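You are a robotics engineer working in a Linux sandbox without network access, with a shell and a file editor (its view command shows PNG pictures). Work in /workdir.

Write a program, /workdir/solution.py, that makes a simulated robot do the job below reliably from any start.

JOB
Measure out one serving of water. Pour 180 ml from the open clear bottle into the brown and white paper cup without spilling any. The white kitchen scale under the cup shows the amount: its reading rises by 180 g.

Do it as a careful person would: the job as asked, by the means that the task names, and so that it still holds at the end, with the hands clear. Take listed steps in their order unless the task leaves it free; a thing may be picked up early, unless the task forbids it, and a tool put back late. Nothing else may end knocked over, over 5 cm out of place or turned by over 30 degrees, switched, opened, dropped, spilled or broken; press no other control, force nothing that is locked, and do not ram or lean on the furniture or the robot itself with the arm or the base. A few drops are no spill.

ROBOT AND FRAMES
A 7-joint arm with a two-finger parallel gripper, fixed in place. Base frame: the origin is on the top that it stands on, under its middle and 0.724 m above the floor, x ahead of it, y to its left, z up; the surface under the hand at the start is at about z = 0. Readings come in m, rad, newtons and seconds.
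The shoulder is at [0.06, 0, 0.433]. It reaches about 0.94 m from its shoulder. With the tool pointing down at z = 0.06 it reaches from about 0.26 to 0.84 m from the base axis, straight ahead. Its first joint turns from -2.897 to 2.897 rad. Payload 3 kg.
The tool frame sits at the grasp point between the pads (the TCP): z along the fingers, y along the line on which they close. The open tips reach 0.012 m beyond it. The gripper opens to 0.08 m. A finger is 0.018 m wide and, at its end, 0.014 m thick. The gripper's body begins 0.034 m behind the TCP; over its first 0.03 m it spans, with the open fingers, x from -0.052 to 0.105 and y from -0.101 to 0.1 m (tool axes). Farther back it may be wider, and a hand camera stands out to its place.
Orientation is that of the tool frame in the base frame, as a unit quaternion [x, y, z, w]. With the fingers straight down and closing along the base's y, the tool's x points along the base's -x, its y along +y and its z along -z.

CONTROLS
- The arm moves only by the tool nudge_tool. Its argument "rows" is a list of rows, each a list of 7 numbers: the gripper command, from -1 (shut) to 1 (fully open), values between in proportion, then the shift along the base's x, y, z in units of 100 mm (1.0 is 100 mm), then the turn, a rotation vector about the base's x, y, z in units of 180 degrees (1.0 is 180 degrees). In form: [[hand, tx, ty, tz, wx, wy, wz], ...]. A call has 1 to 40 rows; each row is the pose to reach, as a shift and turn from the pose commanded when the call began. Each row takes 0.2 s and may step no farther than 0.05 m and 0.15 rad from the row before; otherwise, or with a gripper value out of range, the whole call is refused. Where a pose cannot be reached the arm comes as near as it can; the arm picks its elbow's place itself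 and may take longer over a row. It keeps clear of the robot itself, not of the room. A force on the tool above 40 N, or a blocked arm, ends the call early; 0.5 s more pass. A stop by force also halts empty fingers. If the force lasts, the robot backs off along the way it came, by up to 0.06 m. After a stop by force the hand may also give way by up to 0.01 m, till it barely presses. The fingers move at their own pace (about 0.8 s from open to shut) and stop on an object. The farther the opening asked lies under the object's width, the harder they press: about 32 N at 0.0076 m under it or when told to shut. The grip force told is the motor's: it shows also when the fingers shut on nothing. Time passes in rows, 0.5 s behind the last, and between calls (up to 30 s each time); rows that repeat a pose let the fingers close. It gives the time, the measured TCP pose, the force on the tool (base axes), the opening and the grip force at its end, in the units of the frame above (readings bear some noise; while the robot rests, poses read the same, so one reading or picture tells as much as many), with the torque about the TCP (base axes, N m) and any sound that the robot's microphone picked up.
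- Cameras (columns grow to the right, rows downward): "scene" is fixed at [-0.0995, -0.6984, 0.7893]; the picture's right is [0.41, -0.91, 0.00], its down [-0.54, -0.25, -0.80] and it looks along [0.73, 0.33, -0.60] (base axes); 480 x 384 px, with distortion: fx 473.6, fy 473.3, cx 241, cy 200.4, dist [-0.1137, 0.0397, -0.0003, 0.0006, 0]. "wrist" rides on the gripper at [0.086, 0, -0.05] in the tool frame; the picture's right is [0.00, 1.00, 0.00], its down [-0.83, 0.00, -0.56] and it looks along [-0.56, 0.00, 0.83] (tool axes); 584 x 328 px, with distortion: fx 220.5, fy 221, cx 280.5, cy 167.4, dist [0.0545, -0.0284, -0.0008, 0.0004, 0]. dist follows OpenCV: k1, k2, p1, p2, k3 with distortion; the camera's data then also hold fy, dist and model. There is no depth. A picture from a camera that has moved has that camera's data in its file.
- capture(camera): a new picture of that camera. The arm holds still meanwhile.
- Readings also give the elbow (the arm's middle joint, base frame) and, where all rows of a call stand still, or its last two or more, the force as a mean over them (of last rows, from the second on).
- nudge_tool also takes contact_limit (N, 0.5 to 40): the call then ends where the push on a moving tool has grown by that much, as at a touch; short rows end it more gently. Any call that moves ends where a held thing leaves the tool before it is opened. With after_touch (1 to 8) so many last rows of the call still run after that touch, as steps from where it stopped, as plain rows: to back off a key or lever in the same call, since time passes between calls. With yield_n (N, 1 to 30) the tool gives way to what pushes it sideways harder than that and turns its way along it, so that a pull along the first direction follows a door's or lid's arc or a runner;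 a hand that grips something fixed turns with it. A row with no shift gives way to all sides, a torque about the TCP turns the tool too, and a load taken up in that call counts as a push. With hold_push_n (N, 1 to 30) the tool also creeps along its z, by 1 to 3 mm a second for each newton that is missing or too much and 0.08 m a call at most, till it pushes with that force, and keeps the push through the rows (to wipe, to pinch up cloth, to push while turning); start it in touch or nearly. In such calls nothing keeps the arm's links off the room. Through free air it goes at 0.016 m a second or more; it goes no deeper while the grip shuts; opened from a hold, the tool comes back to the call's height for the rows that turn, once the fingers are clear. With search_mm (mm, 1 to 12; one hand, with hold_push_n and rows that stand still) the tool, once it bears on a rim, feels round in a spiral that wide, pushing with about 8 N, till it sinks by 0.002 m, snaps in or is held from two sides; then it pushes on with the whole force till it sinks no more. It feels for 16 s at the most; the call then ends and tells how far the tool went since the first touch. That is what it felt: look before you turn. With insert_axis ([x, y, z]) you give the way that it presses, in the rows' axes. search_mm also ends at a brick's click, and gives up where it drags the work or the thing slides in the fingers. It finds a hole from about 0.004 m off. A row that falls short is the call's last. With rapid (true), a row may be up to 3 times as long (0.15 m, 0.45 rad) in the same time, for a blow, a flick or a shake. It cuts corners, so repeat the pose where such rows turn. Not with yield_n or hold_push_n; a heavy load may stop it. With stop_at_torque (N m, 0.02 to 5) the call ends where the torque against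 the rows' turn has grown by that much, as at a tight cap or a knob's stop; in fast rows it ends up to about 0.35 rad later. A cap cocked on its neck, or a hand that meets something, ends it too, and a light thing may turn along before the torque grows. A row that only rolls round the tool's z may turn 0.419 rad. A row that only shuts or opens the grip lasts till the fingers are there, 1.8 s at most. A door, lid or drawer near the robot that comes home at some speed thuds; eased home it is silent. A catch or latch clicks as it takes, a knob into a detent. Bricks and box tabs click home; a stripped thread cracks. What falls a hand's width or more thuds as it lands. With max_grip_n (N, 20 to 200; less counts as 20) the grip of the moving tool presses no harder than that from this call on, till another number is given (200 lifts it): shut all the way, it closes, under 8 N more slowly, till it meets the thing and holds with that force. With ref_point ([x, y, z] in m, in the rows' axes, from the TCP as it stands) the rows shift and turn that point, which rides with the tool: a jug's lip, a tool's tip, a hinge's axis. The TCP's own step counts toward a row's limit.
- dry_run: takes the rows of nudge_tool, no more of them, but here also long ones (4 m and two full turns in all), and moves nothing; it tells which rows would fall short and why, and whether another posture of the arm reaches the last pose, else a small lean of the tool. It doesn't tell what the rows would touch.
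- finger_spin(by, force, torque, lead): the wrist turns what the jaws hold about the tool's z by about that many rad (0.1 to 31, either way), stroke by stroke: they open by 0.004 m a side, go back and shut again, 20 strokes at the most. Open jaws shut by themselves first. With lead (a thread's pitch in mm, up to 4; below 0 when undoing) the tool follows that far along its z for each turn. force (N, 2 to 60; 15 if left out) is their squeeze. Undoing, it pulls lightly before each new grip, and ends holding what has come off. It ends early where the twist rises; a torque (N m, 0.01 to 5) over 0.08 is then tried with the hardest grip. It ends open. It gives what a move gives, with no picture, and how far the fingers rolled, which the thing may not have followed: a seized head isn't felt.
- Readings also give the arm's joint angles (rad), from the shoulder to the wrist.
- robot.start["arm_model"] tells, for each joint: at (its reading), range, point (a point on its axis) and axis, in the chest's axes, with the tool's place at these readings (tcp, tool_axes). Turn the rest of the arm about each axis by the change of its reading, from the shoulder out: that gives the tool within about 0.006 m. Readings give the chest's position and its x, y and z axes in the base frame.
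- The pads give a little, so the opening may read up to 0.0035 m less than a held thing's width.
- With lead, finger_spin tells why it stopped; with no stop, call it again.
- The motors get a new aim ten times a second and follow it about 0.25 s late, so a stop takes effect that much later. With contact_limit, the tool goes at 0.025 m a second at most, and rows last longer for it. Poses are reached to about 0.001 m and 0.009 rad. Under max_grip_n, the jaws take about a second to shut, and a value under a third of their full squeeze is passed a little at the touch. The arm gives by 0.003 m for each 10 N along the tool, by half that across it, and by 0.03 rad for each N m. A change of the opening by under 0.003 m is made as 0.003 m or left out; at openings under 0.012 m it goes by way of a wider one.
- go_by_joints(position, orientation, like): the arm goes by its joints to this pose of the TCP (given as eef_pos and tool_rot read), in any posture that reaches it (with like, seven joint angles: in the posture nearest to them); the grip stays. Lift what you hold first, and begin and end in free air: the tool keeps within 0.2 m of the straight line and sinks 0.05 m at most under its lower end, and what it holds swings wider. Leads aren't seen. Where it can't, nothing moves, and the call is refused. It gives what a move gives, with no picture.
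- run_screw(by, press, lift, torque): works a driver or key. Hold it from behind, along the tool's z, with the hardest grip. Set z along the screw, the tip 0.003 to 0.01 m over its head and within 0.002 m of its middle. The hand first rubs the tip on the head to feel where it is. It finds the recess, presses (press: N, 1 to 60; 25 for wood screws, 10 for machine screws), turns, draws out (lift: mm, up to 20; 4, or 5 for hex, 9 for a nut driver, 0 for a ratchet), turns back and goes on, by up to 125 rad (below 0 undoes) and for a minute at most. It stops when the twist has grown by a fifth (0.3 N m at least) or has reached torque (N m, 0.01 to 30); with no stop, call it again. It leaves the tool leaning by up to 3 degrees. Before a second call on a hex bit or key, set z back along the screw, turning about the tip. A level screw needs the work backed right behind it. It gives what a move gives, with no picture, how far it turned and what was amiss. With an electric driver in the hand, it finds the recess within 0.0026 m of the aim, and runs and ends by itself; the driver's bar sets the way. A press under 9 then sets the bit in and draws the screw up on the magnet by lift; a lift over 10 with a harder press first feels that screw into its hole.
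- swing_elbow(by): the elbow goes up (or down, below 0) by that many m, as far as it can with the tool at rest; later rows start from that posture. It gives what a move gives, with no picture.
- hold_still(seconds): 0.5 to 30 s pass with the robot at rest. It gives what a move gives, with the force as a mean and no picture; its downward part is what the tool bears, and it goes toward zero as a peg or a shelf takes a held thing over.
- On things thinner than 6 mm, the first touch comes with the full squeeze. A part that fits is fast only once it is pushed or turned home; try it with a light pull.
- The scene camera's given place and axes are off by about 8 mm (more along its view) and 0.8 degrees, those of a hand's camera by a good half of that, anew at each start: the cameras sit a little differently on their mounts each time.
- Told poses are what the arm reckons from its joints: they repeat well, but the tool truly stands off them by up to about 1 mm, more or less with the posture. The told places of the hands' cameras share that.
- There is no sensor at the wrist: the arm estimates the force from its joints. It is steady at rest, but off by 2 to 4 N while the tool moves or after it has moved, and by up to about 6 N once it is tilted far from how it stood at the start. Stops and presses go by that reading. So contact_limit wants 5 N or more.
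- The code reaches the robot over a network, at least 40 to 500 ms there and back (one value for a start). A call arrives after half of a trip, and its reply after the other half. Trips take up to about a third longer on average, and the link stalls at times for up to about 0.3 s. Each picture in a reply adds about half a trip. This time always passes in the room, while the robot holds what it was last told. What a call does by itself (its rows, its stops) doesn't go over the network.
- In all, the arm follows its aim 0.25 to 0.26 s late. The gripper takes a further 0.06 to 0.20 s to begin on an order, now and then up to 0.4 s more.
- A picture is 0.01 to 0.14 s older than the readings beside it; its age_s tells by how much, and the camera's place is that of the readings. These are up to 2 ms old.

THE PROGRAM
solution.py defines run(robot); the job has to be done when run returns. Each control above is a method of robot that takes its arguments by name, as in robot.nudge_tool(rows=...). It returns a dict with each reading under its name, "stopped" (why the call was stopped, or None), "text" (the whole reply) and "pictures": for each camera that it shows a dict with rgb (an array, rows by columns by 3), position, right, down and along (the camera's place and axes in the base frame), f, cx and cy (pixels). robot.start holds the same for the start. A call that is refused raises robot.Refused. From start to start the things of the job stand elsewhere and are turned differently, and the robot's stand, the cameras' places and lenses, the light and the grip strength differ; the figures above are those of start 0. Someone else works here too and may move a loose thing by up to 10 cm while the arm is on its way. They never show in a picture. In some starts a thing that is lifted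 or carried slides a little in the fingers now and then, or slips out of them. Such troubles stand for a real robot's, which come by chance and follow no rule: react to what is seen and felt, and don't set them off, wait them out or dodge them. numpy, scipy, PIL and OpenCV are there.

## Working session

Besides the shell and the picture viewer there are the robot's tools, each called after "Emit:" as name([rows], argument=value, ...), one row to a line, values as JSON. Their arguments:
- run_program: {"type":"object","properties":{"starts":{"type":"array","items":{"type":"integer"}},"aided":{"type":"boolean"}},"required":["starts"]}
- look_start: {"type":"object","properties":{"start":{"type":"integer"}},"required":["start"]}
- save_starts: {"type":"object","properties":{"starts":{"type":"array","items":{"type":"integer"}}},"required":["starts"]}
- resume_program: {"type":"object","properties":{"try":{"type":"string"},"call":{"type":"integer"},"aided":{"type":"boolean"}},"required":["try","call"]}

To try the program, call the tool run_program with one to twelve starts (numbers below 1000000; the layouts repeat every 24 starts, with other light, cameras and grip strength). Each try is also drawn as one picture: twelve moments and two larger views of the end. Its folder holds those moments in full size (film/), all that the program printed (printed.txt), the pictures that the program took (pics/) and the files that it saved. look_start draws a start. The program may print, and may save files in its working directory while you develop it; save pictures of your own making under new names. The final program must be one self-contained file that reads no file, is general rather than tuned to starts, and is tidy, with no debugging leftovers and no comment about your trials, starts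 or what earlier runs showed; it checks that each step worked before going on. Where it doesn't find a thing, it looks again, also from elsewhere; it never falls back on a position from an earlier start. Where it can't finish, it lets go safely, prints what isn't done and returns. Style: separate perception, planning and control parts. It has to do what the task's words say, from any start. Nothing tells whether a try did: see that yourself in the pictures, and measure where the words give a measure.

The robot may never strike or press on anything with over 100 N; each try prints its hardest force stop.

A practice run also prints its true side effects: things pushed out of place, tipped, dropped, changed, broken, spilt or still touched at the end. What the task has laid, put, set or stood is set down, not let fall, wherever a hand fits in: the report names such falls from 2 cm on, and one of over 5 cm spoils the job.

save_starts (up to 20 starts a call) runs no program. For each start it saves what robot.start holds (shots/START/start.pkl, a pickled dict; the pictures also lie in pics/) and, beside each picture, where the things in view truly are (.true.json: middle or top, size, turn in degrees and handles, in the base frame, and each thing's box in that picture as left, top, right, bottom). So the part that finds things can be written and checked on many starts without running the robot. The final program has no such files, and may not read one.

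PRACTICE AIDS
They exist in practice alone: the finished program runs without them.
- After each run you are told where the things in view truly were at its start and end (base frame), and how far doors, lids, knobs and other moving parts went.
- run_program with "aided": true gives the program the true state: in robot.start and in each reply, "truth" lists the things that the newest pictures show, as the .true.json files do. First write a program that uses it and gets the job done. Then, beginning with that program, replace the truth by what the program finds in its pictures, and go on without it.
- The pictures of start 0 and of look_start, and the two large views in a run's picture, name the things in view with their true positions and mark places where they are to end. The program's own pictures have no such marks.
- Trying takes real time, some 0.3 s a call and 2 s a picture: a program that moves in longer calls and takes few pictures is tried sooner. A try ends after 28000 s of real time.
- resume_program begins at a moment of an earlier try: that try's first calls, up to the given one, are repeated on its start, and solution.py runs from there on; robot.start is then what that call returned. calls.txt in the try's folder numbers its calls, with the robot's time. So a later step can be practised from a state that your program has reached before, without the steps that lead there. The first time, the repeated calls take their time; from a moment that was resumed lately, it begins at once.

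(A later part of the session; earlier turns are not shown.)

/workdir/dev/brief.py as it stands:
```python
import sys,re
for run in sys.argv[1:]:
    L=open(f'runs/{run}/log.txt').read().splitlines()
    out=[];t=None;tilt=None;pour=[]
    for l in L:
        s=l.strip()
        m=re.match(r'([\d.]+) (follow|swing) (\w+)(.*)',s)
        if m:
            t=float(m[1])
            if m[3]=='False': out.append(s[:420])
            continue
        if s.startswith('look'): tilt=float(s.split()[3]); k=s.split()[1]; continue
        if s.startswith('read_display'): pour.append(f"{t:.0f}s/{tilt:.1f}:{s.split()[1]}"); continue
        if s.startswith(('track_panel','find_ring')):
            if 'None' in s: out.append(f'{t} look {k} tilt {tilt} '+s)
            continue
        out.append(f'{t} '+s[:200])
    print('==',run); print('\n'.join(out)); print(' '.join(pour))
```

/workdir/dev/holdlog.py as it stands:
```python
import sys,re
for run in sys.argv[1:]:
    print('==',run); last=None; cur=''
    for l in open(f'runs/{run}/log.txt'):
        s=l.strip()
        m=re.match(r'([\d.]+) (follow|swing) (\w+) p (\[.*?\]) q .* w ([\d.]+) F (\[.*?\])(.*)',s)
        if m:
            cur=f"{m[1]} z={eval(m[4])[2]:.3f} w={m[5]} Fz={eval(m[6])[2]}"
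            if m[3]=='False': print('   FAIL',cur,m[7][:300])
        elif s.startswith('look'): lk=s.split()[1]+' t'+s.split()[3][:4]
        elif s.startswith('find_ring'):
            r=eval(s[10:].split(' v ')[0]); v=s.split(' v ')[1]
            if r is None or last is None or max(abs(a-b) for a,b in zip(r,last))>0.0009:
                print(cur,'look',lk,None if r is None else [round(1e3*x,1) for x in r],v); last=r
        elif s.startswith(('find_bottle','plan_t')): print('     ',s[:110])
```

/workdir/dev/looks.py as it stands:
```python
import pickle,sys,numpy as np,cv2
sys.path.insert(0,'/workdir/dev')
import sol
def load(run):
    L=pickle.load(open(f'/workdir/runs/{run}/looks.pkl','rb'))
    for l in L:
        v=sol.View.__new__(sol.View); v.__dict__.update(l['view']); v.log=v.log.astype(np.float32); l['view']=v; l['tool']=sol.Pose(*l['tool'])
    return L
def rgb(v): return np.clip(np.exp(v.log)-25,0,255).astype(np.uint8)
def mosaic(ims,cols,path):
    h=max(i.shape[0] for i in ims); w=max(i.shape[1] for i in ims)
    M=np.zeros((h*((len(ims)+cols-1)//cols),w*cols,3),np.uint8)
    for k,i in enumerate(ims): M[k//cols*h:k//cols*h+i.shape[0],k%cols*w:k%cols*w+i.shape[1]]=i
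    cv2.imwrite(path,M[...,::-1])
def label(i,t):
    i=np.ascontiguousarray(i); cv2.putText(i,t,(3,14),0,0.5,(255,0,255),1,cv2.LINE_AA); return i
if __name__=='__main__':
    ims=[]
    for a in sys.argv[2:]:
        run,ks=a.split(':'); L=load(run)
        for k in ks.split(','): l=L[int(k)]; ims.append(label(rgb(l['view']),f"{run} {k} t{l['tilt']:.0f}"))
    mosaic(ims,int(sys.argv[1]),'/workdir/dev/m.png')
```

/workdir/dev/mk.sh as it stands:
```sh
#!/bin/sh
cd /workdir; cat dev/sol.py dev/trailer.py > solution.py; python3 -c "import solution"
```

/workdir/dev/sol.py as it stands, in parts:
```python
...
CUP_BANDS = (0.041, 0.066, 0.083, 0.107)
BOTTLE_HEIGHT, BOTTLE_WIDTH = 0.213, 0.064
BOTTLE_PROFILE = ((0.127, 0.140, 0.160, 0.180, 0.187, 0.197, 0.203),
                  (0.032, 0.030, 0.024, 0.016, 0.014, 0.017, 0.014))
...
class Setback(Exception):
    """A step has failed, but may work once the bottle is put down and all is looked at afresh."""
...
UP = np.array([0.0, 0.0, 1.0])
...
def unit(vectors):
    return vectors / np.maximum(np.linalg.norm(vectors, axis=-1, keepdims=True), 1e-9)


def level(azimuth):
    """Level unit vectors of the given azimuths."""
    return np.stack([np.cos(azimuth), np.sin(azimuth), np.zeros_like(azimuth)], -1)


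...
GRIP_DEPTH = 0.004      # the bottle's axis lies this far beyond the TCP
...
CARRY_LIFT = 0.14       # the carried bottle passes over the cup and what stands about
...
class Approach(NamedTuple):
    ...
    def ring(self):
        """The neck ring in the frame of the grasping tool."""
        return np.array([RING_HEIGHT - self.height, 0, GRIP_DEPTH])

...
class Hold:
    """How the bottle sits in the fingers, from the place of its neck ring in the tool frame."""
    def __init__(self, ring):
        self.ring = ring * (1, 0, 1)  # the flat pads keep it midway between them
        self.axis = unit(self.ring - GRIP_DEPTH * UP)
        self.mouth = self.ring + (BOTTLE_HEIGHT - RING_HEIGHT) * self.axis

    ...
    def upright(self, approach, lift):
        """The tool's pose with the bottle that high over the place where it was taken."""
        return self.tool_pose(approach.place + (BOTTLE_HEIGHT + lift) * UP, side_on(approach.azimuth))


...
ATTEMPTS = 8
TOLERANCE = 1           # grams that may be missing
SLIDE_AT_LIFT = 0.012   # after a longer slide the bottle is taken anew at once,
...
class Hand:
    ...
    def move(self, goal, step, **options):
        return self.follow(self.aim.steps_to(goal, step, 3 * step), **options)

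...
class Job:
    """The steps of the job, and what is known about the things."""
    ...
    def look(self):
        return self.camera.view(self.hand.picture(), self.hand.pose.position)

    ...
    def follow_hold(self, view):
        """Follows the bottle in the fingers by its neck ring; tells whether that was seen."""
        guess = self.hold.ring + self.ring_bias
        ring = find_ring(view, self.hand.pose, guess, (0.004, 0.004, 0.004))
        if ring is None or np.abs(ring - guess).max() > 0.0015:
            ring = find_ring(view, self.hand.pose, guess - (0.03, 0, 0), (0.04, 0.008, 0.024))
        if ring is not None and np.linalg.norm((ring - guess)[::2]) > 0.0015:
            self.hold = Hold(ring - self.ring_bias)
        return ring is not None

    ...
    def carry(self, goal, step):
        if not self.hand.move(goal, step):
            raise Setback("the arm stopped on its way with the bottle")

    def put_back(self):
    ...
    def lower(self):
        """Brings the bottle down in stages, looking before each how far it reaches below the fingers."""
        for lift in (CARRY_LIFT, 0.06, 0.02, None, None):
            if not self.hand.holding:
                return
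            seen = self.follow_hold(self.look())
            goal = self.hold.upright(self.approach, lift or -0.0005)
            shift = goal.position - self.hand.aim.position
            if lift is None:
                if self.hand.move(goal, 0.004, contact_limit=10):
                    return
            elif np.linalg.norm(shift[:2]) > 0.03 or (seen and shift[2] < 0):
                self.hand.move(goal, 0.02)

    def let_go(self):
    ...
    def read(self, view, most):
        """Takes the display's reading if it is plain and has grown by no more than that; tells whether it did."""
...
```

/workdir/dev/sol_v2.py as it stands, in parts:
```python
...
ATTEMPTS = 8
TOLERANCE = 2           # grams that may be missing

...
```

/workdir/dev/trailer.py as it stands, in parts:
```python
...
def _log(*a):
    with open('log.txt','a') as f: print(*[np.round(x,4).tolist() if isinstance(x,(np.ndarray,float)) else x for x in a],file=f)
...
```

```bash
cd /workdir; python3 dev/looks.py 3 015_start108:6,7,8,12,13,14; sed -n 70,130p runs/015_start108/log.txt | cut -c1-220; python3 dev/holdlog.py 015_start108 015_start109 015_start112 015_start115 015_start25
```

```text
stopped in row 3: the force on the tool changed by as much as was asked; the commanded pose now lies on the row's line, as far along as the tool got
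  look 12 tilt 0.0 cpu 4.6
    find_ring None v 0.01
    find_ring [-0.0066, 0.0004, 0.0035] v 0.36
50.4 follow True p [0.5011, -0.4757, 0.2312] q [-0.03, 0.75, -0.66, 2.18, -2.58, 1.09, 0.2] w 0.0252 F [1.2, -1.2, -4.0] g 24.9  
53.0 follow True p [0.501, -0.4759, 0.2311] q [-0.03, 0.75, -0.66, 2.18, -2.58, 1.09, 0.2] w 0.0301 F [1.1, -1.2, -1.0] g 0.1  
55.3 follow True p [0.501, -0.4759, 0.2311] q [-0.03, 0.75, -0.66, 2.18, -2.58, 1.09, 0.2] w 0.0353 F [1.1, -1.5, -1.0] g 0.0  
57.8 follow True p [0.501, -0.4758, 0.231] q [-0.03, 0.75, -0.66, 2.18, -2.58, 1.09, 0.2] w 0.0798 F [1.1, -1.5, -1.0] g 0.1  
  look 13 tilt 0.0 cpu 4.7
    find_ring None v 0.33
60.2 follow True p [0.4847, -0.4451, 0.2313] q [0.02, 0.68, -0.66, 2.3, -2.56, 1.12, 0.19] w 0.0798 F [1.7, -2.5, -0.5] g 0.1  
61.6 follow True p [0.473, -0.4236, 0.2799] q [0.1, 0.49, -0.74, 2.42, -2.6, 1.11, 0.1] w 0.0798 F [2.1, -1.4, 0.2] g 0.0  
  look 14 tilt 0.0 cpu 4.8
    find_bottle [0.5033, -0.4794, 0.0] v 0.77
64.0 follow True p [0.484, -0.4448, 0.3703] q [0.13, 0.25, -0.84, 2.38, -2.67, 0.96, -0.09] w 0.0798 F [1.5, -0.7, -0.8] g 0.0  
68.8 swing True p [0.3274, -0.3232, 0.4007] q [-0.96, -0.44, 0.08, 2.65, 0.08, 0.76, -0.16] w 0.0798 F [0.3, -0.1, -1.6] g 0.2  
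  look 15 tilt 0.0 cpu 4.8
    find_cup None v None
    find_bottle [0.501, -0.484, 0.0] v 0.34
72.2 swing True p [0.0427, -0.4585, 0.4003] q [-1.56, -0.31, -0.05, 2.54, 0.01, 0.74, -0.15] w 0.0798 F [1.5, 0.7, 0.6] g 0.1  
  look 16 tilt 0.0 cpu 5.5
    find_cup [0.6602, -0.6519, 0.0] v 0.57
    find_panel [0.5864, -0.7252, -0.0393] v 0.4
    plan_approach [[0.501, -0.484, 0.0, -1.093, 0.121], [0.136, 0.258, -0.859, 2.377, -2.67, 0.954, -0.078]] v None
79.0 swing True p [0.4832, -0.4486, 0.3704] q [0.12, 0.26, -0.84, 2.38, -2.67, 0.95, -0.08] w 0.0798 F [0.7, -1.4, -0.7] g 0.1  
80.8 follow True p [0.4711, -0.4273, 0.2805] q [0.09, 0.49, -0.73, 2.41, -2.6, 1.11, 0.1] w 0.0798 F [2.2, -1.3, 0.6] g 0.0  
  look 17 tilt 0.0 cpu 7.0
    find_bottle [0.503, -0.48, 0.0] v 0.76
88.8 follow True p [0.4852, -0.4444, 0.1212] q [-0.07, 0.99, -0.52, 2.13, -2.45, 1.23, 0.27] w 0.0798 F [0.9, -1.5, 1.4] g 0.1  
  look 18 tilt 0.0 cpu 7.0
    find_ring [0.0786, 0.002, 0.0412] v 0.76
90.7 follow True p [0.4841, -0.4463, 0.1213] q [-0.08, 0.99, -0.52, 2.13, -2.46, 1.22, 0.27] w 0.0798 F [1.2, -1.7, 0.3] g 0.1  
92.4 follow True p [0.5006, -0.4785, 0.1209] q [-0.13, 1.03, -0.53, 2.02, -2.48, 1.16, 0.26] w 0.0798 F [2.0, 0.1, 0.2] g 0.0  
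  look 19 tilt 0.0 cpu 7.1
    find_ring [0.0787, 0.0001, 0.002] v 0.64
95.5 follow True p [0.5009, -0.4781, 0.1212] q [-0.13, 1.03, -0.53, 2.02, -2.48, 1.16, 0.26] w 0.0592 F [2.3, 0.4, 0.6] g 23.5  
  look 20 tilt 0.0 cpu 7.1
    find_ring [0.0785, 0.0012, 0.0042] v 0.65
98.0 follow True p [0.4996, -0.4763, 0.1359] q [-0.11, 0.99, -0.55, 2.05, -2.5, 1.16, 0.26] w 0.0592 F [1.1, -2.1, -3.7] g 22.8  
  look 21 tilt 0.0 cpu 7.1
    find_ring [0.0785, 0.0012, 0.0042] v 0.65
101.3 follow True p [0.5002, -0.4769, 0.2613] q [-0.01, 0.66, -0.7, 2.21, -2.61, 1.03, 0.16] w 0.0592 F [1.3, -1.2, -4.0] g 23.2  
  look 22 tilt 0.0 cpu 7.2
    find_ring [0.0785, 0.0012, 0.0042] v 0.66
    plan_tipping [[0.66, -0.652, 0.0], -1.386, -1.21, 0.349, 0.022, 0.008] v None
104.3 follow True p [0.53, -0.5628, 0.2613] q [-0.16, 0.84, -0.65, 1.83, -2.19, 0.85, -0.13] w 0.0592 F [1.7, -0.5, -2.5] g 23.5  
107.6 follow True p [0.5084, -0.5634, 0.2646] q [-0.14, 0.79, -0.75, 1.86, -2.38, 0.6, -0.46] w 0.0592 F [2.4, -0.7, -3.3] g 23.3  
  look 23 tilt 28.0 cpu 7.5
    find_ring [0.0756, 0.0006, 0.0046] v 0.65
    find_ring [0.0756, 0.0006, 0.0046] v 0.65
    track_cup [0.661, -0.6466, 0.0] v 0.64
    plan_tipping [[0.661, -0.647, 0.0], -1.382, -1.206, 0.262, 0.017, 0.015] v None
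110.9 follow True p [0.5544, -0.627, 0.1892] q [-0.32, 1.12, -0.7, 1.43, -2.36, 0.48, -0.67] w 0.0592 F [1.4, -0.1, -2.0] g 23.6  
  look 24 tilt 42.0 cpu 7.9
    find_ring [0.0756, 0.001, 0.0044] v 0.67
    track_cup [0.6602, -0.6459, 0.0] v 0.53
    plan_tipping [[0.66, -0.646, 0.0], -1.382, -1.206, 0.262, 0.017, 0.015] v None
114.3 follow True p [0.5532, -0.6566, 0.1419] q [-0.39, 1.33, -0.76, 1.18, -2.39, 0.33, -0.97] w 0.0592 F [1.1, -1.4, -1.9] g 23.6  
117.3 follow True p [0.5536, -0.6563, 0.1421] q [-0.39, 1.32, -0.76, 1.18, -2.39, 0.33, -0.97] w 0.0592 F [1.2, -1.3, -2.0] g 23.3  
  look 25 tilt 66.0 cpu 8.2
    find_ring [0.0752, 0.0016, 0.0019] v 0.63
== 015_start108
      find_bottle None v 0.01
      find_bottle None v 0.0
      find_bottle [0.507, -0.482, 0.0] v 0.53
      find_bottle [0.505, -0.48, 0.0] v 0.81
29.9 z=0.121 w=0.0801 Fz=0.2 look 4 t0.0 [78.9, 1.9, 41.7] 0.76
33.5 z=0.121 w=0.0801 Fz=0.3 look 5 t0.0 [78.6, 0.0, 1.2] 0.64
37.1 z=0.121 w=0.0598 Fz=0.6 look 6 t0.0 [78.4, 2.0, 3.4] 0.64
40.1 z=0.136 w=0.0595 Fz=-3.9 look 7 t0.0 None 0.08
40.1 z=0.136 w=0.0595 Fz=-3.9 look 7 t0.0 [66.9, 1.6, 3.0] 0.62
   FAIL 42.6 z=0.196 w=0.0262 Fz=0.3  g 23.9 stopped in row 5: the held thing left the tool; the commanded pose is now the measured one time: 42.6
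42.6 z=0.196 w=0.0262 Fz=0.3 look 8 t0.0 None 0.01
42.6 z=0.196 w=0.0262 Fz=0.3 look 8 t0.0 None 0.33
42.6 z=0.196 w=0.0262 Fz=0.3 look 9 t0.0 None 0.01
42.6 z=0.196 w=0.0262 Fz=0.3 look 9 t0.0 None 0.33
42.6 z=0.196 w=0.0262 Fz=0.3 look 10 t0.0 None 0.01
42.6 z=0.196 w=0.0262 Fz=0.3 look 10 t0.0 None 0.33
42.6 z=0.196 w=0.0262 Fz=0.3 look 11 t0.0 None 0.01
42.6 z=0.196 w=0.0262 Fz=0.3 look 11 t0.0 None 0.34
   FAIL 46.9 z=0.196 w=0.0252 Fz=-0.7  g 24.7 stopped in row 3: the force on the tool changed by as much as was asked; the commanded pose now lies on the row's line, as far along as the tool got time: 46.9
46.9 z=0.196 w=0.0252 Fz=-0.7 look 12 t0.0 None 0.01
46.9 z=0.196 w=0.0252 Fz=-0.7 look 12 t0.0 [-6.6, 0.4, 3.5] 0.36
57.8 z=0.231 w=0.0798 Fz=-1.0 look 13 t0.0 None 0.33
      find_bottle [0.5033, -0.4794, 0.0] v 0.77
      find_bottle [0.501, -0.484, 0.0] v 0.34
      find_bottle [0.503, -0.48, 0.0] v 0.76
88.8 z=0.121 w=0.0798 Fz=1.4 look 18 t0.0 [78.6, 2.0, 41.2] 0.76
92.4 z=0.121 w=0.0798 Fz=0.2 look 19 t0.0 [78.7, 0.1, 2.0] 0.64
95.5 z=0.121 w=0.0592 Fz=0.6 look 20 t0.0 [78.5, 1.2, 4.2] 0.65
      plan_tipping [[0.66, -0.652, 0.0], -1.386, -1.21, 0.349, 0.022, 0.008] v None
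107.6 z=0.265 w=0.0592 Fz=-3.3 look 23 t28.0 [75.6, 0.6, 4.6] 0.65
      plan_tipping [[0.661, -0.647, 0.0], -1.382, -1.206, 0.262, 0.017, 0.015] v None
      plan_tipping [[0.66, -0.646, 0.0], -1.382, -1.206, 0.262, 0.017, 0.015] v None
117.3 z=0.142 w=0.0592 Fz=-2.0 look 25 t66.0 [75.2, 1.6, 1.9] 0.63
137.7 z=0.154 w=0.0592 Fz=-4.1 look 36 t82.5 [74.7, 2.4, 4.0] 0.54
139.6 z=0.156 w=0.0592 Fz=-3.3 look 37 t84.0 [75.4, 1.5, 1.4] 0.56
141.8 z=0.158 w=0.0592 Fz=-2.5 look 38 t85.5 [75.0, 2.3, 3.1] 0.53
143.9 z=0.159 w=0.0592 Fz=-2.4 look 39 t87.0 [75.4, 1.5, 1.9] 0.54
170.0 z=0.157 w=0.0592 Fz=-0.8 look 51 t84.6 [74.7, 2.4, 4.0] 0.52
173.9 z=0.169 w=0.0592 Fz=-0.6 look 52 t93.7 [75.4, 1.6, 1.8] 0.51
176.0 z=0.169 w=0.0592 Fz=-0.8 look 53 t93.9 [74.7, 2.0, 0.4] 0.47
177.8 z=0.169 w=0.0592 Fz=-1.6 look 54 t94.0 [75.0, 1.6, -0.6] 0.47
195.3 z=0.265 w=0.0592 Fz=-1.4 look 58 t0.0 [74.2, 1.5, 0.6] 0.56
212.5 z=0.124 w=0.0801 Fz=2.0 look 62 t0.0 [75.6, 1.2, 12.6] 0.67
214.9 z=0.125 w=0.0801 Fz=0.0 look 63 t0.0 [75.0, -1.0, 41.0] 0.76
      find_bottle [0.5073, -0.4915, 0.0] v 0.74
== 015_start109
      find_bottle None v 0.01
      find_bottle None v 0.0
      find_bottle [0.528, -0.519, 0.0] v 0.6
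      find_bottle [0.527, -0.518, 0.0] v 0.74
22.8 z=0.114 w=0.08 Fz=1.8 look 4 t0.0 [85.9, -1.2, 44.4] 0.77
25.2 z=0.115 w=0.08 Fz=1.1 look 5 t0.0 [85.5, 0.8, 1.1] 0.67
27.5 z=0.115 w=0.0602 Fz=1.3 look 6 t0.0 [85.5, -1.8, 3.1] 0.64
29.6 z=0.129 w=0.0602 Fz=0.0 look 7 t0.0 None 0.05
29.6 z=0.129 w=0.0602 Fz=0.0 look 7 t0.0 [70.4, 0.4, 4.1] 0.61
38.4 z=0.129 w=0.08 Fz=0.6 look 12 t0.0 [71.4, -2.6, 3.9] 0.64
40.1 z=0.129 w=0.08 Fz=1.1 look 13 t0.0 [70.5, 0.0, 42.7] 0.71
      find_bottle [0.5285, -0.5158, 0.0] v 0.71
      find_bottle None v 0.19
      find_bottle None v 0.1
      find_bottle None v 0.08
      find_bottle [0.53, -0.517, 0.0] v 0.64
      find_bottle [0.528, -0.516, 0.0] v 0.65
74.0 z=0.114 w=0.08 Fz=2.5 look 20 t0.0 [85.5, -1.0, 44.7] 0.77
76.5 z=0.115 w=0.08 Fz=1.6 look 21 t0.0 [85.4, -0.5, 2.3] 0.68
78.9 z=0.115 w=0.06 Fz=2.1 look 22 t0.0 [85.2, -1.4, 3.6] 0.65
81.1 z=0.129 w=0.0598 Fz=-1.0 look 23 t0.0 None 0.05
81.1 z=0.129 w=0.0598 Fz=-1.0 look 23 t0.0 [75.9, -0.6, 3.4] 0.63
      plan_tipping [[0.667, -0.646, 0.0], -1.376, -1.2, 0.262, 0.017, 0.015] v None
      plan_tipping [[0.658, -0.646, 0.0], -1.384, -1.208, 0.262, 0.017, 0.015] v None
      plan_tipping [[0.659, -0.646, 0.0], -1.383, -1.207, 0.262, 0.017, 0.015] v None
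115.2 z=0.163 w=0.0591 Fz=-0.2 look 45 t89.4 [74.7, -0.2, 5.9] 0.53
118.4 z=0.164 w=0.0591 Fz=-0.8 look 48 t90.9 [75.9, -0.5, 3.8] 0.57
149.6 z=0.157 w=0.0586 Fz=0.9 look 71 t85.6 [74.9, -0.4, 4.8] 0.55
157.5 z=0.264 w=0.0587 Fz=0.4 look 72 t0.0 [75.5, -1.0, 3.4] 0.6
170.6 z=0.123 w=0.0796 Fz=3.2 look 76 t0.0 [77.0, -0.6, 4.7] 0.64
172.2 z=0.123 w=0.0796 Fz=2.1 look 77 t0.0 [76.2, -0.6, 41.6] 0.72
      find_bottle [0.5291, -0.5165, 0.0] v 0.72
== 015_start112
      find_bottle [0.322, -0.412, 0.0] v 0.89
      find_bottle [0.322, -0.415, 0.0] v 0.85
20.9 z=0.118 w=0.08 Fz=1.6 look 2 t0.0 [82.0, -2.5, 43.0] 0.75
24.4 z=0.118 w=0.08 Fz=2.1 look 3 t0.0 [82.0, 0.5, 2.4] 0.63
27.6 z=0.118 w=0.0595 Fz=2.0 look 4 t0.0 [81.7, -2.1, 3.2] 0.61
30.7 z=0.134 w=0.0592 Fz=4.8 look 5 t0.0 None 0.08
30.7 z=0.134 w=0.0592 Fz=4.8 look 5 t0.0 [65.5, -1.5, 4.8] 0.62
42.7 z=0.134 w=0.08 Fz=0.9 look 10 t0.0 [66.7, -1.0, 4.4] 0.62
45.2 z=0.134 w=0.08 Fz=1.3 look 11 t0.0 [65.8, -0.1, 41.6] 0.71
      find_bottle [0.3237, -0.4143, 0.0] v 0.85
      find_bottle [0.324, -0.414, 0.0] v 0.77
      find_bottle [0.324, -0.413, 0.0] v 0.86
73.5 z=0.118 w=0.08 Fz=4.2 look 15 t0.0 [81.9, -1.8, 43.0] 0.74
77.0 z=0.117 w=0.08 Fz=2.1 look 16 t0.0 [81.7, 0.2, 1.2] 0.63
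80.2 z=0.119 w=0.0595 Fz=2.3 look 17 t0.0 [81.5, -1.9, 2.8] 0.59
82.5 z=0.133 w=0.0605 Fz=-1.9 look 18 t0.0 [80.7, -0.9, 1.9] 0.62
      plan_tipping [[0.66, -0.642, 0.0], -1.379, -1.342, 0.262, 0.022, 0.008] v None
93.8 z=0.263 w=0.0592 Fz=-1.0 look 20 t28.0 [77.6, -1.5, 4.0] 0.62
      plan_tipping [[0.658, -0.646, 0.0], -1.384, -1.208, 0.262, 0.017, 0.015] v None
      plan_tipping [[0.658, -0.646, 0.0], -1.384, -1.208, 0.262, 0.017, 0.015] v None
103.5 z=0.141 w=0.0592 Fz=-0.3 look 22 t66.0 [77.5, -1.4, 3.1] 0.69
196.6 z=0.121 w=0.08 Fz=2.9 look 59 t0.0 [78.8, -2.8, 4.1] 0.62
199.0 z=0.122 w=0.08 Fz=2.3 look 60 t0.0 [78.3, -0.4, 42.2] 0.75
      find_bottle [0.3251, -0.4117, 0.0] v 0.82
== 015_start115
      find_bottle None v 0.1
      find_bottle [0.47, -0.374, 0.0] v 0.55
      find_bottle [0.47, -0.373, 0.0] v 0.87
23.3 z=0.121 w=0.08 Fz=-0.7 look 3 t0.0 [78.6, -0.1, 44.1] 0.81
26.4 z=0.122 w=0.08 Fz=-1.3 look 4 t0.0 [78.5, 0.4, 2.3] 0.74
29.4 z=0.122 w=0.0598 Fz=-0.9 look 5 t0.0 [78.1, -0.2, 4.8] 0.72
32.1 z=0.137 w=0.06 Fz=-4.2 look 6 t0.0 None 0.07
32.1 z=0.137 w=0.06 Fz=-4.2 look 6 t0.0 [66.0, 0.4, 5.9] 0.68
42.7 z=0.133 w=0.08 Fz=-1.1 look 11 t0.0 [66.8, -0.6, 5.6] 0.71
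44.8 z=0.133 w=0.08 Fz=1.1 look 12 t0.0 [66.1, 0.0, 42.4] 0.79
      find_bottle [0.4703, -0.3739, 0.0] v 0.89
      find_bottle [0.47, -0.375, 0.0] v 0.61
      find_bottle [0.471, -0.374, 0.0] v 0.86
71.2 z=0.122 w=0.08 Fz=0.0 look 16 t0.0 [78.2, 0.4, 43.4] 0.81
74.3 z=0.121 w=0.08 Fz=-0.4 look 17 t0.0 [78.5, -0.4, 1.2] 0.72
77.0 z=0.122 w=0.0598 Fz=-0.4 look 18 t0.0 [78.1, -0.5, 3.8] 0.72
79.7 z=0.137 w=0.0603 Fz=-2.6 look 19 t0.0 [71.6, -0.1, 3.5] 0.63
79.7 z=0.137 w=0.0603 Fz=-2.6 look 19 t0.0 [71.2, -0.1, 4.7] 0.7
      plan_tipping [[0.657, -0.65, 0.0], -1.388, -1.212, 0.262, 0.017, 0.015] v None
      plan_tipping [[0.658, -0.645, 0.0], -1.383, -1.207, 0.262, 0.017, 0.015] v None
      plan_tipping [[0.66, -0.646, 0.0], -1.382, -1.206, 0.262, 0.017, 0.015] v None
106.8 z=0.145 w=0.0582 Fz=-2.8 look 28 t73.5 [70.2, 0.0, 6.0] 0.65
166.5 z=0.269 w=0.0582 Fz=-1.2 look 56 t0.0 None 0.11
166.5 z=0.269 w=0.0582 Fz=-1.2 look 56 t0.0 [57.7, 0.4, 2.7] 0.59
169.9 z=0.282 w=0.0561 Fz=-0.7 look 57 t0.0 [52.7, -2.6, 3.2] 0.65
183.5 z=0.146 w=0.08 Fz=-0.3 look 60 t0.0 [54.1, 4.2, 7.7] 0.68
185.7 z=0.147 w=0.08 Fz=-0.4 look 61 t0.0 [52.8, -0.2, 40.8] 0.73
      find_bottle [0.4694, -0.3803, 0.0] v 0.87
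== 015_start25
      find_bottle [0.355, -0.502, 0.0] v 0.69
      find_bottle [0.358, -0.502, 0.0] v 0.81
18.0 z=0.118 w=0.0799 Fz=0.7 look 2 t0.0 [82.8, 0.9, 41.6] 0.76
20.3 z=0.118 w=0.0799 Fz=-0.9 look 3 t0.0 [82.5, -0.1, 2.0] 0.68
22.4 z=0.119 w=0.061 Fz=-0.3 look 4 t0.0 [82.4, 0.6, 3.6] 0.66
      plan_tipping [[0.654, -0.648, 0.0], -1.389, -1.282, 0.262, 0.017, 0.015] v None
32.1 z=0.262 w=0.06 Fz=-2.4 look 7 t28.0 [81.2, 0.2, 3.4] 0.67
      plan_tipping [[0.66, -0.648, 0.0], -1.384, -1.277, 0.262, 0.017, 0.015] v None
34.3 z=0.185 w=0.0595 Fz=-2.1 look 8 t42.0 [80.2, 0.6, 1.9] 0.64
      plan_tipping [[0.659, -0.648, 0.0], -1.385, -1.209, 0.349, 0.022, 0.008] v None
39.3 z=0.141 w=0.0595 Fz=-1.9 look 9 t66.0 [77.3, 0.6, -2.8] 0.59
49.2 z=0.153 w=0.0595 Fz=-4.4 look 19 t81.0 [76.9, 1.0, -1.8] 0.54
51.1 z=0.156 w=0.0595 Fz=-3.9 look 21 t84.0 [77.2, 0.6, -2.8] 0.56
53.9 z=0.160 w=0.0595 Fz=-3.4 look 24 t87.3 [76.8, 1.1, -1.6] 0.55
95.6 z=0.263 w=0.0595 Fz=-2.0 look 55 t0.0 [76.8, -0.9, 3.0] 0.42
95.6 z=0.263 w=0.0595 Fz=-2.0 look 55 t0.0 [75.7, 0.2, 7.2] 0.66
109.3 z=0.124 w=0.0799 Fz=1.2 look 59 t0.0 [77.3, 0.9, 12.2] 0.66
110.8 z=0.123 w=0.0799 Fz=0.1 look 60 t0.0 [77.4, -0.4, 41.0] 0.74
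      find_bottle [0.3583, -0.5071, 0.0] v 0.79
```

View /workdir/dev/m.png

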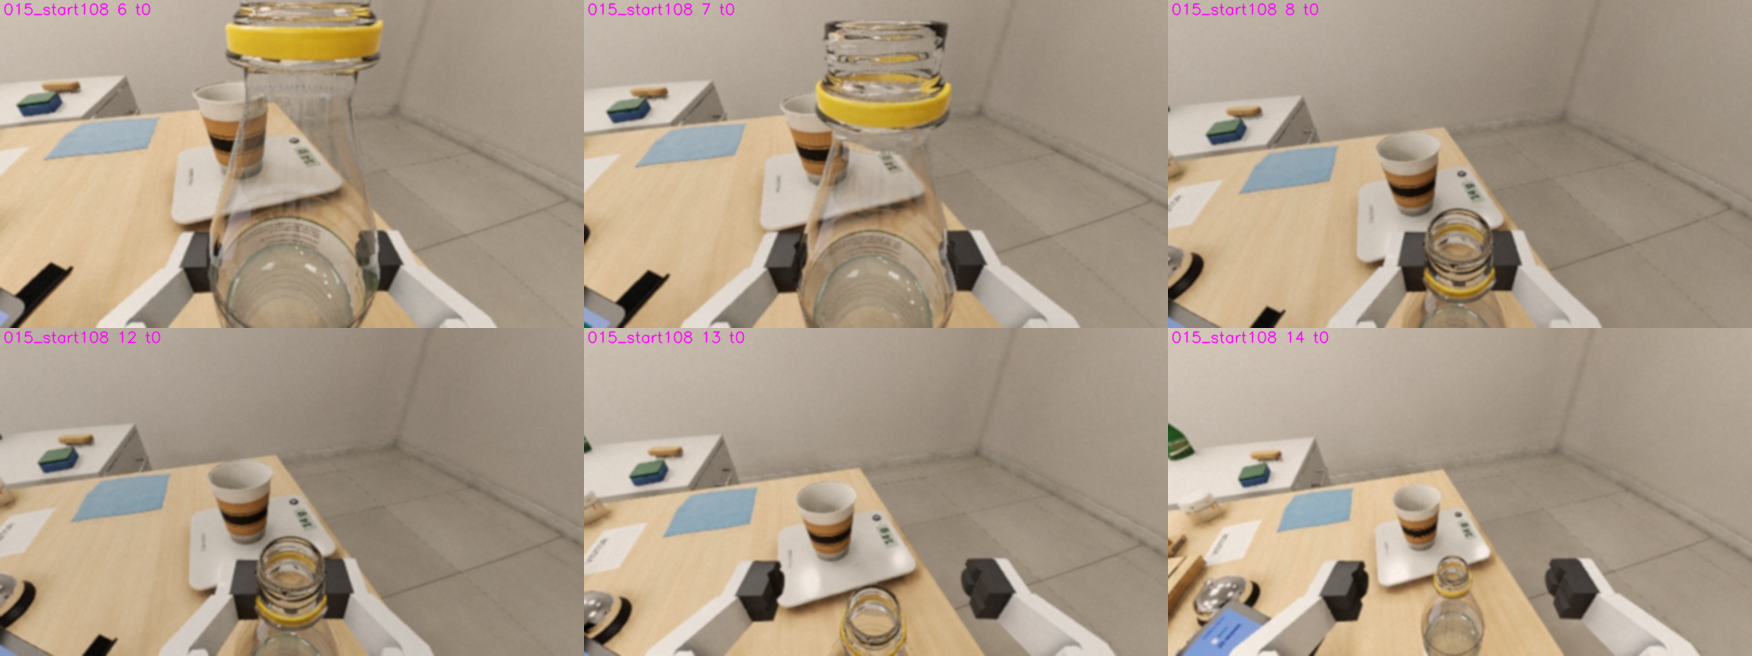

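View /workdir/runs/015_start108/film.png

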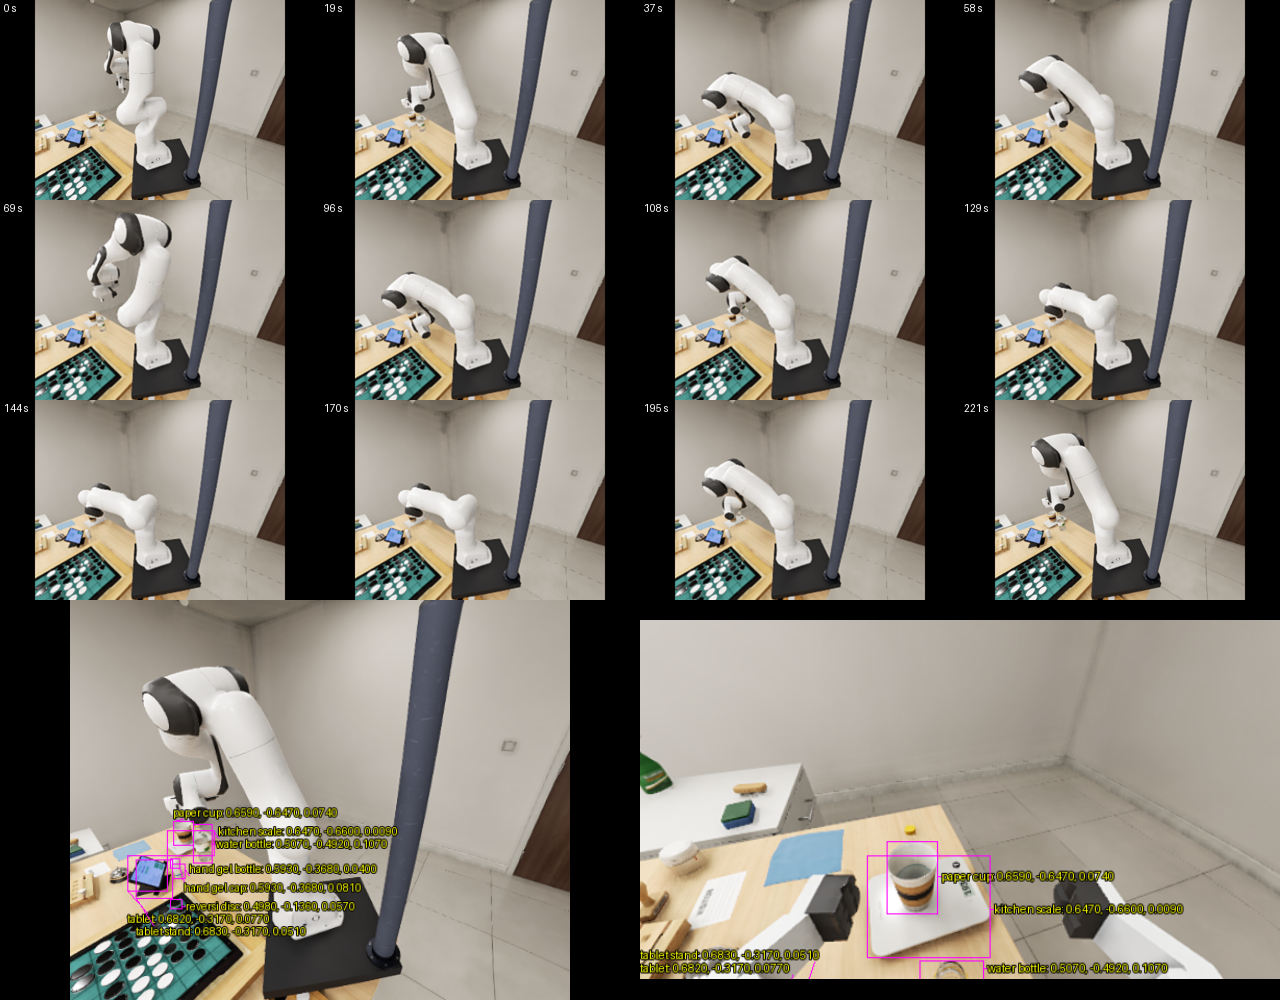

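```bash
cd /workdir; python3 - <<'E'
p='dev/sol.py'; s=open(p).read()
def rep(a,b):
    global s
    assert s.count(a)==1,(s.count(a),a); s=s.replace(a,b)
rep('''        self.axis = unit(self.ring - GRIP_DEPTH * UP)
''','''        self.axis = unit(np.array([max(ring[0], 0.05), 0, ring[2] - GRIP_DEPTH]))
''')
rep('''BOTTLE_HEIGHT, BOTTLE_WIDTH = 0.213, 0.064
''','''BOTTLE_HEIGHT, BOTTLE_WIDTH, NECK_WIDTH = 0.213, 0.064, 0.034
''')
rep('''        """Follows the bottle in the fingers by its neck ring; tells whether that was seen."""
        guess =''','''        """Follows the bottle in the fingers by its neck ring; tells whether that was seen."""
        if self.hand.width < NECK_WIDTH:
            self.hold = Hold(np.array([0.015, 0, GRIP_DEPTH]))
            return False
        guess =''')
rep('''        for lift in (CARRY_LIFT, 0.06, 0.02, None, None):
            if not self.hand.holding:
                return
            seen = self.follow_hold(self.look())
            goal = self.hold.upright(self.approach, lift or -0.0005)
            shift = goal.position - self.hand.aim.position
            if lift is None:
                if self.hand.move(goal, 0.004, contact_limit=10):
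                    return
            elif np.linalg.norm(shift[:2]) > 0.03 or (seen and shift[2] < 0):
                self.hand.move(goal, 0.02)
''','''        for lift in (CARRY_LIFT, 0.06, 0.02, 0.0, 0.0):
            if not self.hand.holding:
                return
            self.follow_hold(self.look())
            goal = self.hold.upright(self.approach, lift - 0.0005)
            shift = goal.position - self.hand.aim.position
            if np.linalg.norm(shift[:2]) > 0.03:
                self.hand.move(goal, 0.02)
            elif shift[2] < 0.002:
                self.hand.move(goal, 0.005, contact_limit=10)
''')
rep('''        if not self.hand.move(goal, step):
            raise Setback("the arm stopped on its way with the bottle")
''','''        if not self.hand.move(goal, step):
            raise Setback("the bottle has slipped, or its way is blocked")
''')
rep("TOLERANCE = 1 ","TOLERANCE = 2 ")
open(p,'w').write(s)
E
python3 dev/brief.py 015_start109 015_start104 015_start113 | cut -c1-600; sed -n 1,30p runs/015_start108/calls.txt | cut -c1-150
```

```text
== 015_start109
2.6 find_cup [0.6656, -0.6471, 0.0] v 0.37
2.6 find_panel [0.5925, -0.7234, -0.0371] v 0.39
2.6 find_bottle None v 0.01
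6.0 find_bottle None v 0.0
9.0 find_bottle [0.528, -0.519, 0.0] v 0.6
9.0 plan_approach [[0.528, -0.519, 0.0, -1.099, 0.115], [0.057, 0.393, -0.816, 2.214, -2.657, 0.87, -0.025]] v None
15.3 find_bottle [0.527, -0.518, 0.0] v 0.74
29.6 look 7 tilt 0.0 find_ring None v 0.05
43.1 find_bottle [0.5285, -0.5158, 0.0] v 0.71
49.2 find_cup None v None
49.2 find_bottle None v 0.19
52.0 find_cup [0.6671, -0.6459, 0.0] v 0.55
52.0 find_panel [0.5932, -0.7218, -0.0378] v 0.37
52.0 find_bottle None v 0.1
56.4 find_bottle None v 0.08
60.2 find_bottle [0.53, -0.517, 0.0] v 0.64
60.2 plan_approach [[0.53, -0.517, 0.0, -1.095, 0.115], [0.061, 0.392, -0.816, 2.215, -2.657, 0.87, -0.025]] v None
66.6 find_bottle [0.528, -0.516, 0.0] v 0.65
81.1 look 23 tilt 0.0 find_ring None v 0.05
83.8 plan_tipping [[0.667, -0.646, 0.0], -1.376, -1.2, 0.262, 0.017, 0.015] v None
88.9 track_cup [0.6581, -0.6459, 0.0] v 0.6
88.9 plan_tipping [[0.658, -0.646, 0.0], -1.384, -1.208, 0.262, 0.017, 0.015] v None
91.3 track_cup [0.6589, -0.6459, 0.0] v 0.47
91.3 plan_tipping [[0.659, -0.646, 0.0], -1.383, -1.207, 0.262, 0.017, 0.015] v None
175.1 find_bottle [0.5291, -0.5165, 0.0] v 0.72
96s/66.0:14 97s/67.5:14 98s/69.0:14 99s/70.5:14 100s/72.0:14 101s/73.5:14 102s/75.0:14 104s/76.5:14 105s/78.0:14 106s/79.5:14 107s/81.0:14 108s/82.5:14 109s/84.0:14 110s/85.5:14 111s/87.0:14 112s/88.5:27 113s/88.8:40 114s/89.1:49 115s/89.4:59 116s/89.8:69 117s/90.3:74 118s/90.9:80 120s/91.5:91 120s/91.8:102 122s/92.1:111 123s/92.6:120 124s/93.0:128 125s/93.5:136 126s/94.0:144 127s/94.5:153 128s/94.9:160 129s/95.5:167 130s/95.8:176 131s/95.8:182 132s/95.8:186 133s/95.8:190 137s/85.8:190 139s/95.0:190 140s/95.1:191 142s/95.2:191 143s/95.3:191 144s/95.4:191 145s/95.5:192 146s/95.6:193 150s/85.6:1
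== 015_start104
2.1 find_cup [0.6655, -0.652, 0.0] v 0.57
2.1 find_panel [0.5916, -0.7275, -0.0386] v 0.41
2.1 find_bottle [0.499, -0.398, 0.0] v 0.55
2.1 plan_approach [[0.499, -0.398, 0.0, -0.998, 0.115], [0.305, 0.034, -0.909, 2.596, -2.691, 1.08, -0.196]] v None
10.6 find_bottle [0.492, -0.395, 0.0] v 0.78
27.0 plan_tipping [[0.665, -0.652, 0.0], -1.382, -1.206, 0.262, 0.017, 0.015] v None
32.9 track_cup [0.6587, -0.6468, 0.0] v 0.63
32.9 plan_tipping [[0.659, -0.647, 0.0], -1.384, -1.208, 0.262, 0.017, 0.015] v None
35.2 track_cup [0.6595, -0.6468, 0.0] v 0.49
35.2 plan_tipping [[0.659, -0.647, 0.0], -1.383, -1.207, 0.262, 0.017, 0.015] v None
118.0 find_bottle [0.4912, -0.3924, 0.0] v 0.83
40s/66.0:14 41s/67.5:14 42s/69.0:14 43s/70.5:14 44s/72.0:14 45s/73.5:14 46s/75.0:14 48s/76.5:14 48s/78.0:14 50s/79.5:14 50s/81.0:14 52s/82.5:14 53s/84.0:14 54s/85.5:14 55s/87.0:20 56s/87.6:35 57s/87.7:46 58s/88.0:54 59s/88.5:63 60s/88.9:72 61s/89.3:80 62s/89.8:89 63s/90.2:100 64s/90.6:110 65s/90.9:119 66s/91.4:128 67s/91.8:137 68s/92.2:145 69s/92.6:153 70s/93.0:161 71s/93.6:168 72s/93.9:176 73s/94.0:185 78s/84.0:188 80s/93.1:189 81s/93.2:189 82s/93.3:190 83s/93.4:190 84s/93.5:190 85s/93.6:191 86s/93.7:191 87s/93.8:192 88s/93.8:193 92s/83.8:195
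== 015_start113
2.8 find_cup [0.6589, -0.6464, 0.0] v 0.66
2.8 find_panel [0.5858, -0.7204, -0.0378] v 0.31
2.8 find_bottle [0.503, -0.49, 0.0] v 0.79
2.8 plan_approach [[0.503, -0.49, 0.0, -1.097, 0.115], [0.122, 0.277, -0.852, 2.356, -2.668, 0.943, -0.069]] v None
13.0 find_bottle [0.501, -0.491, 0.0] v 0.76
35.3 plan_tipping [[0.659, -0.646, 0.0], -1.383, -1.207, 0.262, 0.017, 0.015] v None
41.9 track_cup [0.6574, -0.6471, 0.0] v 0.69
41.9 plan_tipping [[0.657, -0.647, 0.0], -1.385, -1.209, 0.262, 0.017, 0.015] v None
45.3 track_cup [0.6581, -0.6471, 0.0] v 0.62
45.3 plan_tipping [[0.658, -0.647, 0.0], -1.385, -1.209, 0.262, 0.017, 0.015] v None
162.4 find_bottle [0.5016, -0.4892, 0.0] v 0.8
52s/66.0:14 54s/67.5:14 56s/69.0:14 58s/70.5:14 60s/72.0:14 62s/73.5:14 64s/75.0:14 66s/76.5:14 68s/78.0:14 70s/79.5:14 72s/81.0:14 75s/82.5:14 77s/84.0:14 79s/85.5:14 81s/87.0:16 83s/88.3:31 85s/89.2:49 87s/90.0:69 89s/90.9:86 91s/91.7:104 93s/92.6:120 95s/93.5:136 97s/94.4:153 99s/95.3:167 101s/95.8:179 103s/96.0:188 109s/86.0:190 113s/95.1:190 115s/95.3:190 117s/95.4:190 119s/95.6:191 121s/95.7:192 123s/95.9:193 129s/85.9:194
1 2.7 s go_by_joints
2 3.1 s capture
3 6.8 s go_by_joints
4 7.2 s capture
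5 11.8 s go_by_joints
6 12.2 s capture
7 19.4 s go_by_joints
8 21.9 s nudge_tool
9 22.4 s capture
10 29.9 s nudge_tool
11 30.4 s capture
12 31.7 s nudge_tool
13 33.5 s nudge_tool
14 33.9 s capture
15 37.1 s nudge_tool
16 37.5 s capture
17 40.1 s nudge_tool
18 40.6 s capture
19 42.6 s nudge_tool
20 43.0 s capture
21 43.7 s capture
22 44.5 s capture
23 45.2 s capture
24 46.9 s nudge_tool
25 47.3 s capture
26 50.4 s nudge_tool
27 53.0 s nudge_tool
28 55.3 s nudge_tool
29 57.8 s nudge_tool
30 58.2 s capture
```

```bash
cd /workdir; cat > dev/faults.py <<'E'


# ---- dev fault injection
_N=dict(s=0,r=0)
_sv=Job.survey
def _survey(s):
    _sv(s); _N['s']+=1; _N['r']=0
    rng=np.random.default_rng(int(abs(s.bottle[0])*1e5)+_N['s']); d=level(rng.uniform(0,6.28))
    if _N['s']==1: s.bottle=s.bottle+0.06*d; _log('FAULT bottle',d)
    if _N['s']==2: s.cup=s.cup+0.05*d; s.panel=s.panel+0.05*d; _log('FAULT cup',d)
Job.survey=_survey
_rd=read_display
def read_display(v,p):
    g=_rd(v,p)
    if _N['s']==3: return None
    if _N['s']==4 and (_N['r'] or (g or 0)>80):
        _N['r']+=1
        if _N['r']!=2: return None
    return g
E
cat dev/sol.py dev/trailer.py dev/faults.py > solution.py; python3 -c "import solution"
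```

```text
(no output)
```

Emit:
run_program(starts=[108,13,16,19])

```text
start 108: the program ran to its end; ended at 491 s after 303 calls; force stops 0; side effects: none; picture: runs/016_start108/film.png
truly, at the start (base frame, m): water bottle middle [0.505, -0.481, 0.107], turned -81.0 degrees; paper cup middle [0.659, -0.647, 0.074], turned -45.0 degrees
truly, at the end (base frame, m): water bottle middle [0.505, -0.485, 0.107], turned -78.0 degrees; paper cup middle [0.659, -0.647, 0.074], turned -45.0 degrees; hand gel cap middle [0.593, -0.368, 0.081], turned -25.0 degrees; hand gel bottle middle [0.593, -0.368, 0.04], turned -25.0 degrees; tablet middle [0.682, -0.317, 0.077], turned -73.0 degrees; tablet stand middle [0.683, -0.317, 0.051], turned -73.0 degrees; reversi disc middle [0.498, -0.136, 0.057], turned 133.0 degrees; kitchen scale middle [0.647, -0.66, 0.009], turned -45.0 degrees
truly, parts that move: tablet power key slides from 0 (shut) to 1 (open) mm: -0 at the start, -0 to -0 on the way, -0 at the end; tablet volume plus key slides from 0 (shut) to 1 (open) mm: -0 at the start, -0 to -0 on the way, -0 at the end; kitchen scale tare button slides from 0 (shut) to 2 (open) mm: -0 at the start, -0 to -0 on the way, -0 at the end; bell plunger slides from 0 (shut) to 5 (open) mm: -0 at the start, -0 to -0 on the way, -0 at the end; tablet volume minus key slides from 0 (shut) to 1 (open) mm: -0 at the start, -0 to -0 on the way, -0 at the end
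Setback: the bottle is no longer where it was.
Setback: the cup is no longer where it was.
Setback: the display could not be read.
Setback: the display could not be read.
Poured 183 g of 180 g.

start 13: the program ran to its end; ended at 356 s after 306 calls; force stops 0; side effects: none; picture: runs/016_start13/film.png
truly, at the start (base frame, m): water bottle middle [0.528, -0.52, 0.107], turned -9.0 degrees; paper cup middle [0.659, -0.647, 0.074], turned -45.0 degrees
truly, at the end (base frame, m): water bottle middle [0.523, -0.509, 0.107], turned -17.0 degrees; paper cup middle [0.659, -0.647, 0.074], turned -45.0 degrees; hand gel cap middle [0.593, -0.368, 0.081], turned -25.0 degrees; hand gel bottle middle [0.593, -0.368, 0.04], turned -25.0 degrees; tablet middle [0.682, -0.317, 0.077], turned -73.0 degrees; tablet stand middle [0.683, -0.317, 0.051], turned -73.0 degrees; kitchen scale middle [0.647, -0.66, 0.009], turned -45.0 degrees
truly, parts that move: bell plunger slides from 0 (shut) to 5 (open) mm: -0 at the start, -0 to -0 on the way, -0 at the end; kitchen scale tare button slides from 0 (shut) to 2 (open) mm: -0 at the start, -0 to -0 on the way, -0 at the end; tablet power key slides from 0 (shut) to 1 (open) mm: -0 at the start, -0 to -0 on the way, -0 at the end; tablet volume plus key slides from 0 (shut) to 1 (open) mm: -0 at the start, -0 to -0 on the way, -0 at the end
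Setback: the bottle is no longer where it was.
Setback: the cup is no longer where it was.
Setback: the display could not be read.
Setback: the display could not be read.
Poured 178 g of 180 g.

start 16: the program ran to its end; ended at 355 s after 252 calls; force stops 0; side effects: none; picture: runs/016_start16/film.png
truly, at the start (base frame, m): water bottle middle [0.323, -0.416, 0.107], turned -144.0 degrees; paper cup middle [0.659, -0.647, 0.074], turned -45.0 degrees
truly, at the end (base frame, m): water bottle middle [0.318, -0.409, 0.107], turned -148.0 degrees; paper cup middle [0.659, -0.647, 0.074], turned -45.0 degrees; hand gel cap middle [0.593, -0.368, 0.081], turned -25.0 degrees; hand gel bottle middle [0.593, -0.368, 0.04], turned -25.0 degrees
truly, parts that move: bell plunger slides from 0 (shut) to 5 (open) mm: -0 at the start, -0 to -0 on the way, -0 at the end; kitchen scale tare button slides from 0 (shut) to 2 (open) mm: -0 at the start, -0 to -0 on the way, -0 at the end
Setback: the bottle is no longer where it was.
Setback: the cup is no longer where it was.
Setback: the display could not be read.
Setback: the bottle has slid in the fingers.
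Poured 179 g of 180 g.

start 19: the program ran to its end; ended at 439 s after 274 calls; force stops 0; side effects: none; picture: runs/016_start19/film.png
truly, at the start (base frame, m): water bottle middle [0.471, -0.375, 0.107], turned -22.0 degrees; paper cup middle [0.659, -0.647, 0.074], turned -45.0 degrees
truly, at the end (base frame, m): water bottle middle [0.467, -0.37, 0.107], turned -13.0 degrees; paper cup middle [0.659, -0.647, 0.074], turned -45.0 degrees; hand gel cap middle [0.593, -0.368, 0.081], turned -25.0 degrees; hand gel bottle middle [0.593, -0.368, 0.04], turned -25.0 degrees; tablet middle [0.682, -0.317, 0.077], turned -73.0 degrees; reversi disc middle [0.498, -0.136, 0.057], turned 133.0 degrees; reversi disc middle [0.465, -0.106, 0.057], turned 96.0 degrees; reversi disc middle [0.527, -0.108, 0.057], turned -32.0 degrees; tablet stand middle [0.683, -0.317, 0.051], turned -73.0 degrees; reversi disc middle [0.435, -0.079, 0.057], turned 22.0 degrees; reversi disc middle [0.496, -0.079, 0.057], turned 59.0 degrees; reversi disc middle [0.556, -0.075, 0.057], turned -69.0 degrees; reversi disc middle [0.465, -0.045, 0.057], turned -89.0 degrees; reversi disc middle [0.525, -0.048, 0.057], turned -52.0 degrees; reversi disc middle [0.406, -0.047, 0.057], turned -15.0 degrees
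truly, parts that move: kitchen scale tare button slides from 0 (shut) to 2 (open) mm: -0 at the start, -0 to -0 on the way, -0 at the end; bell plunger slides from 0 (shut) to 5 (open) mm: -0 at the start, -0 to -0 on the way, -0 at the end
Setback: the bottle is no longer where it was.
Setback: the cup is no longer where it was.
Setback: the display could not be read.
Setback: the display could not be read.
Poured 178 g of 180 g.
```

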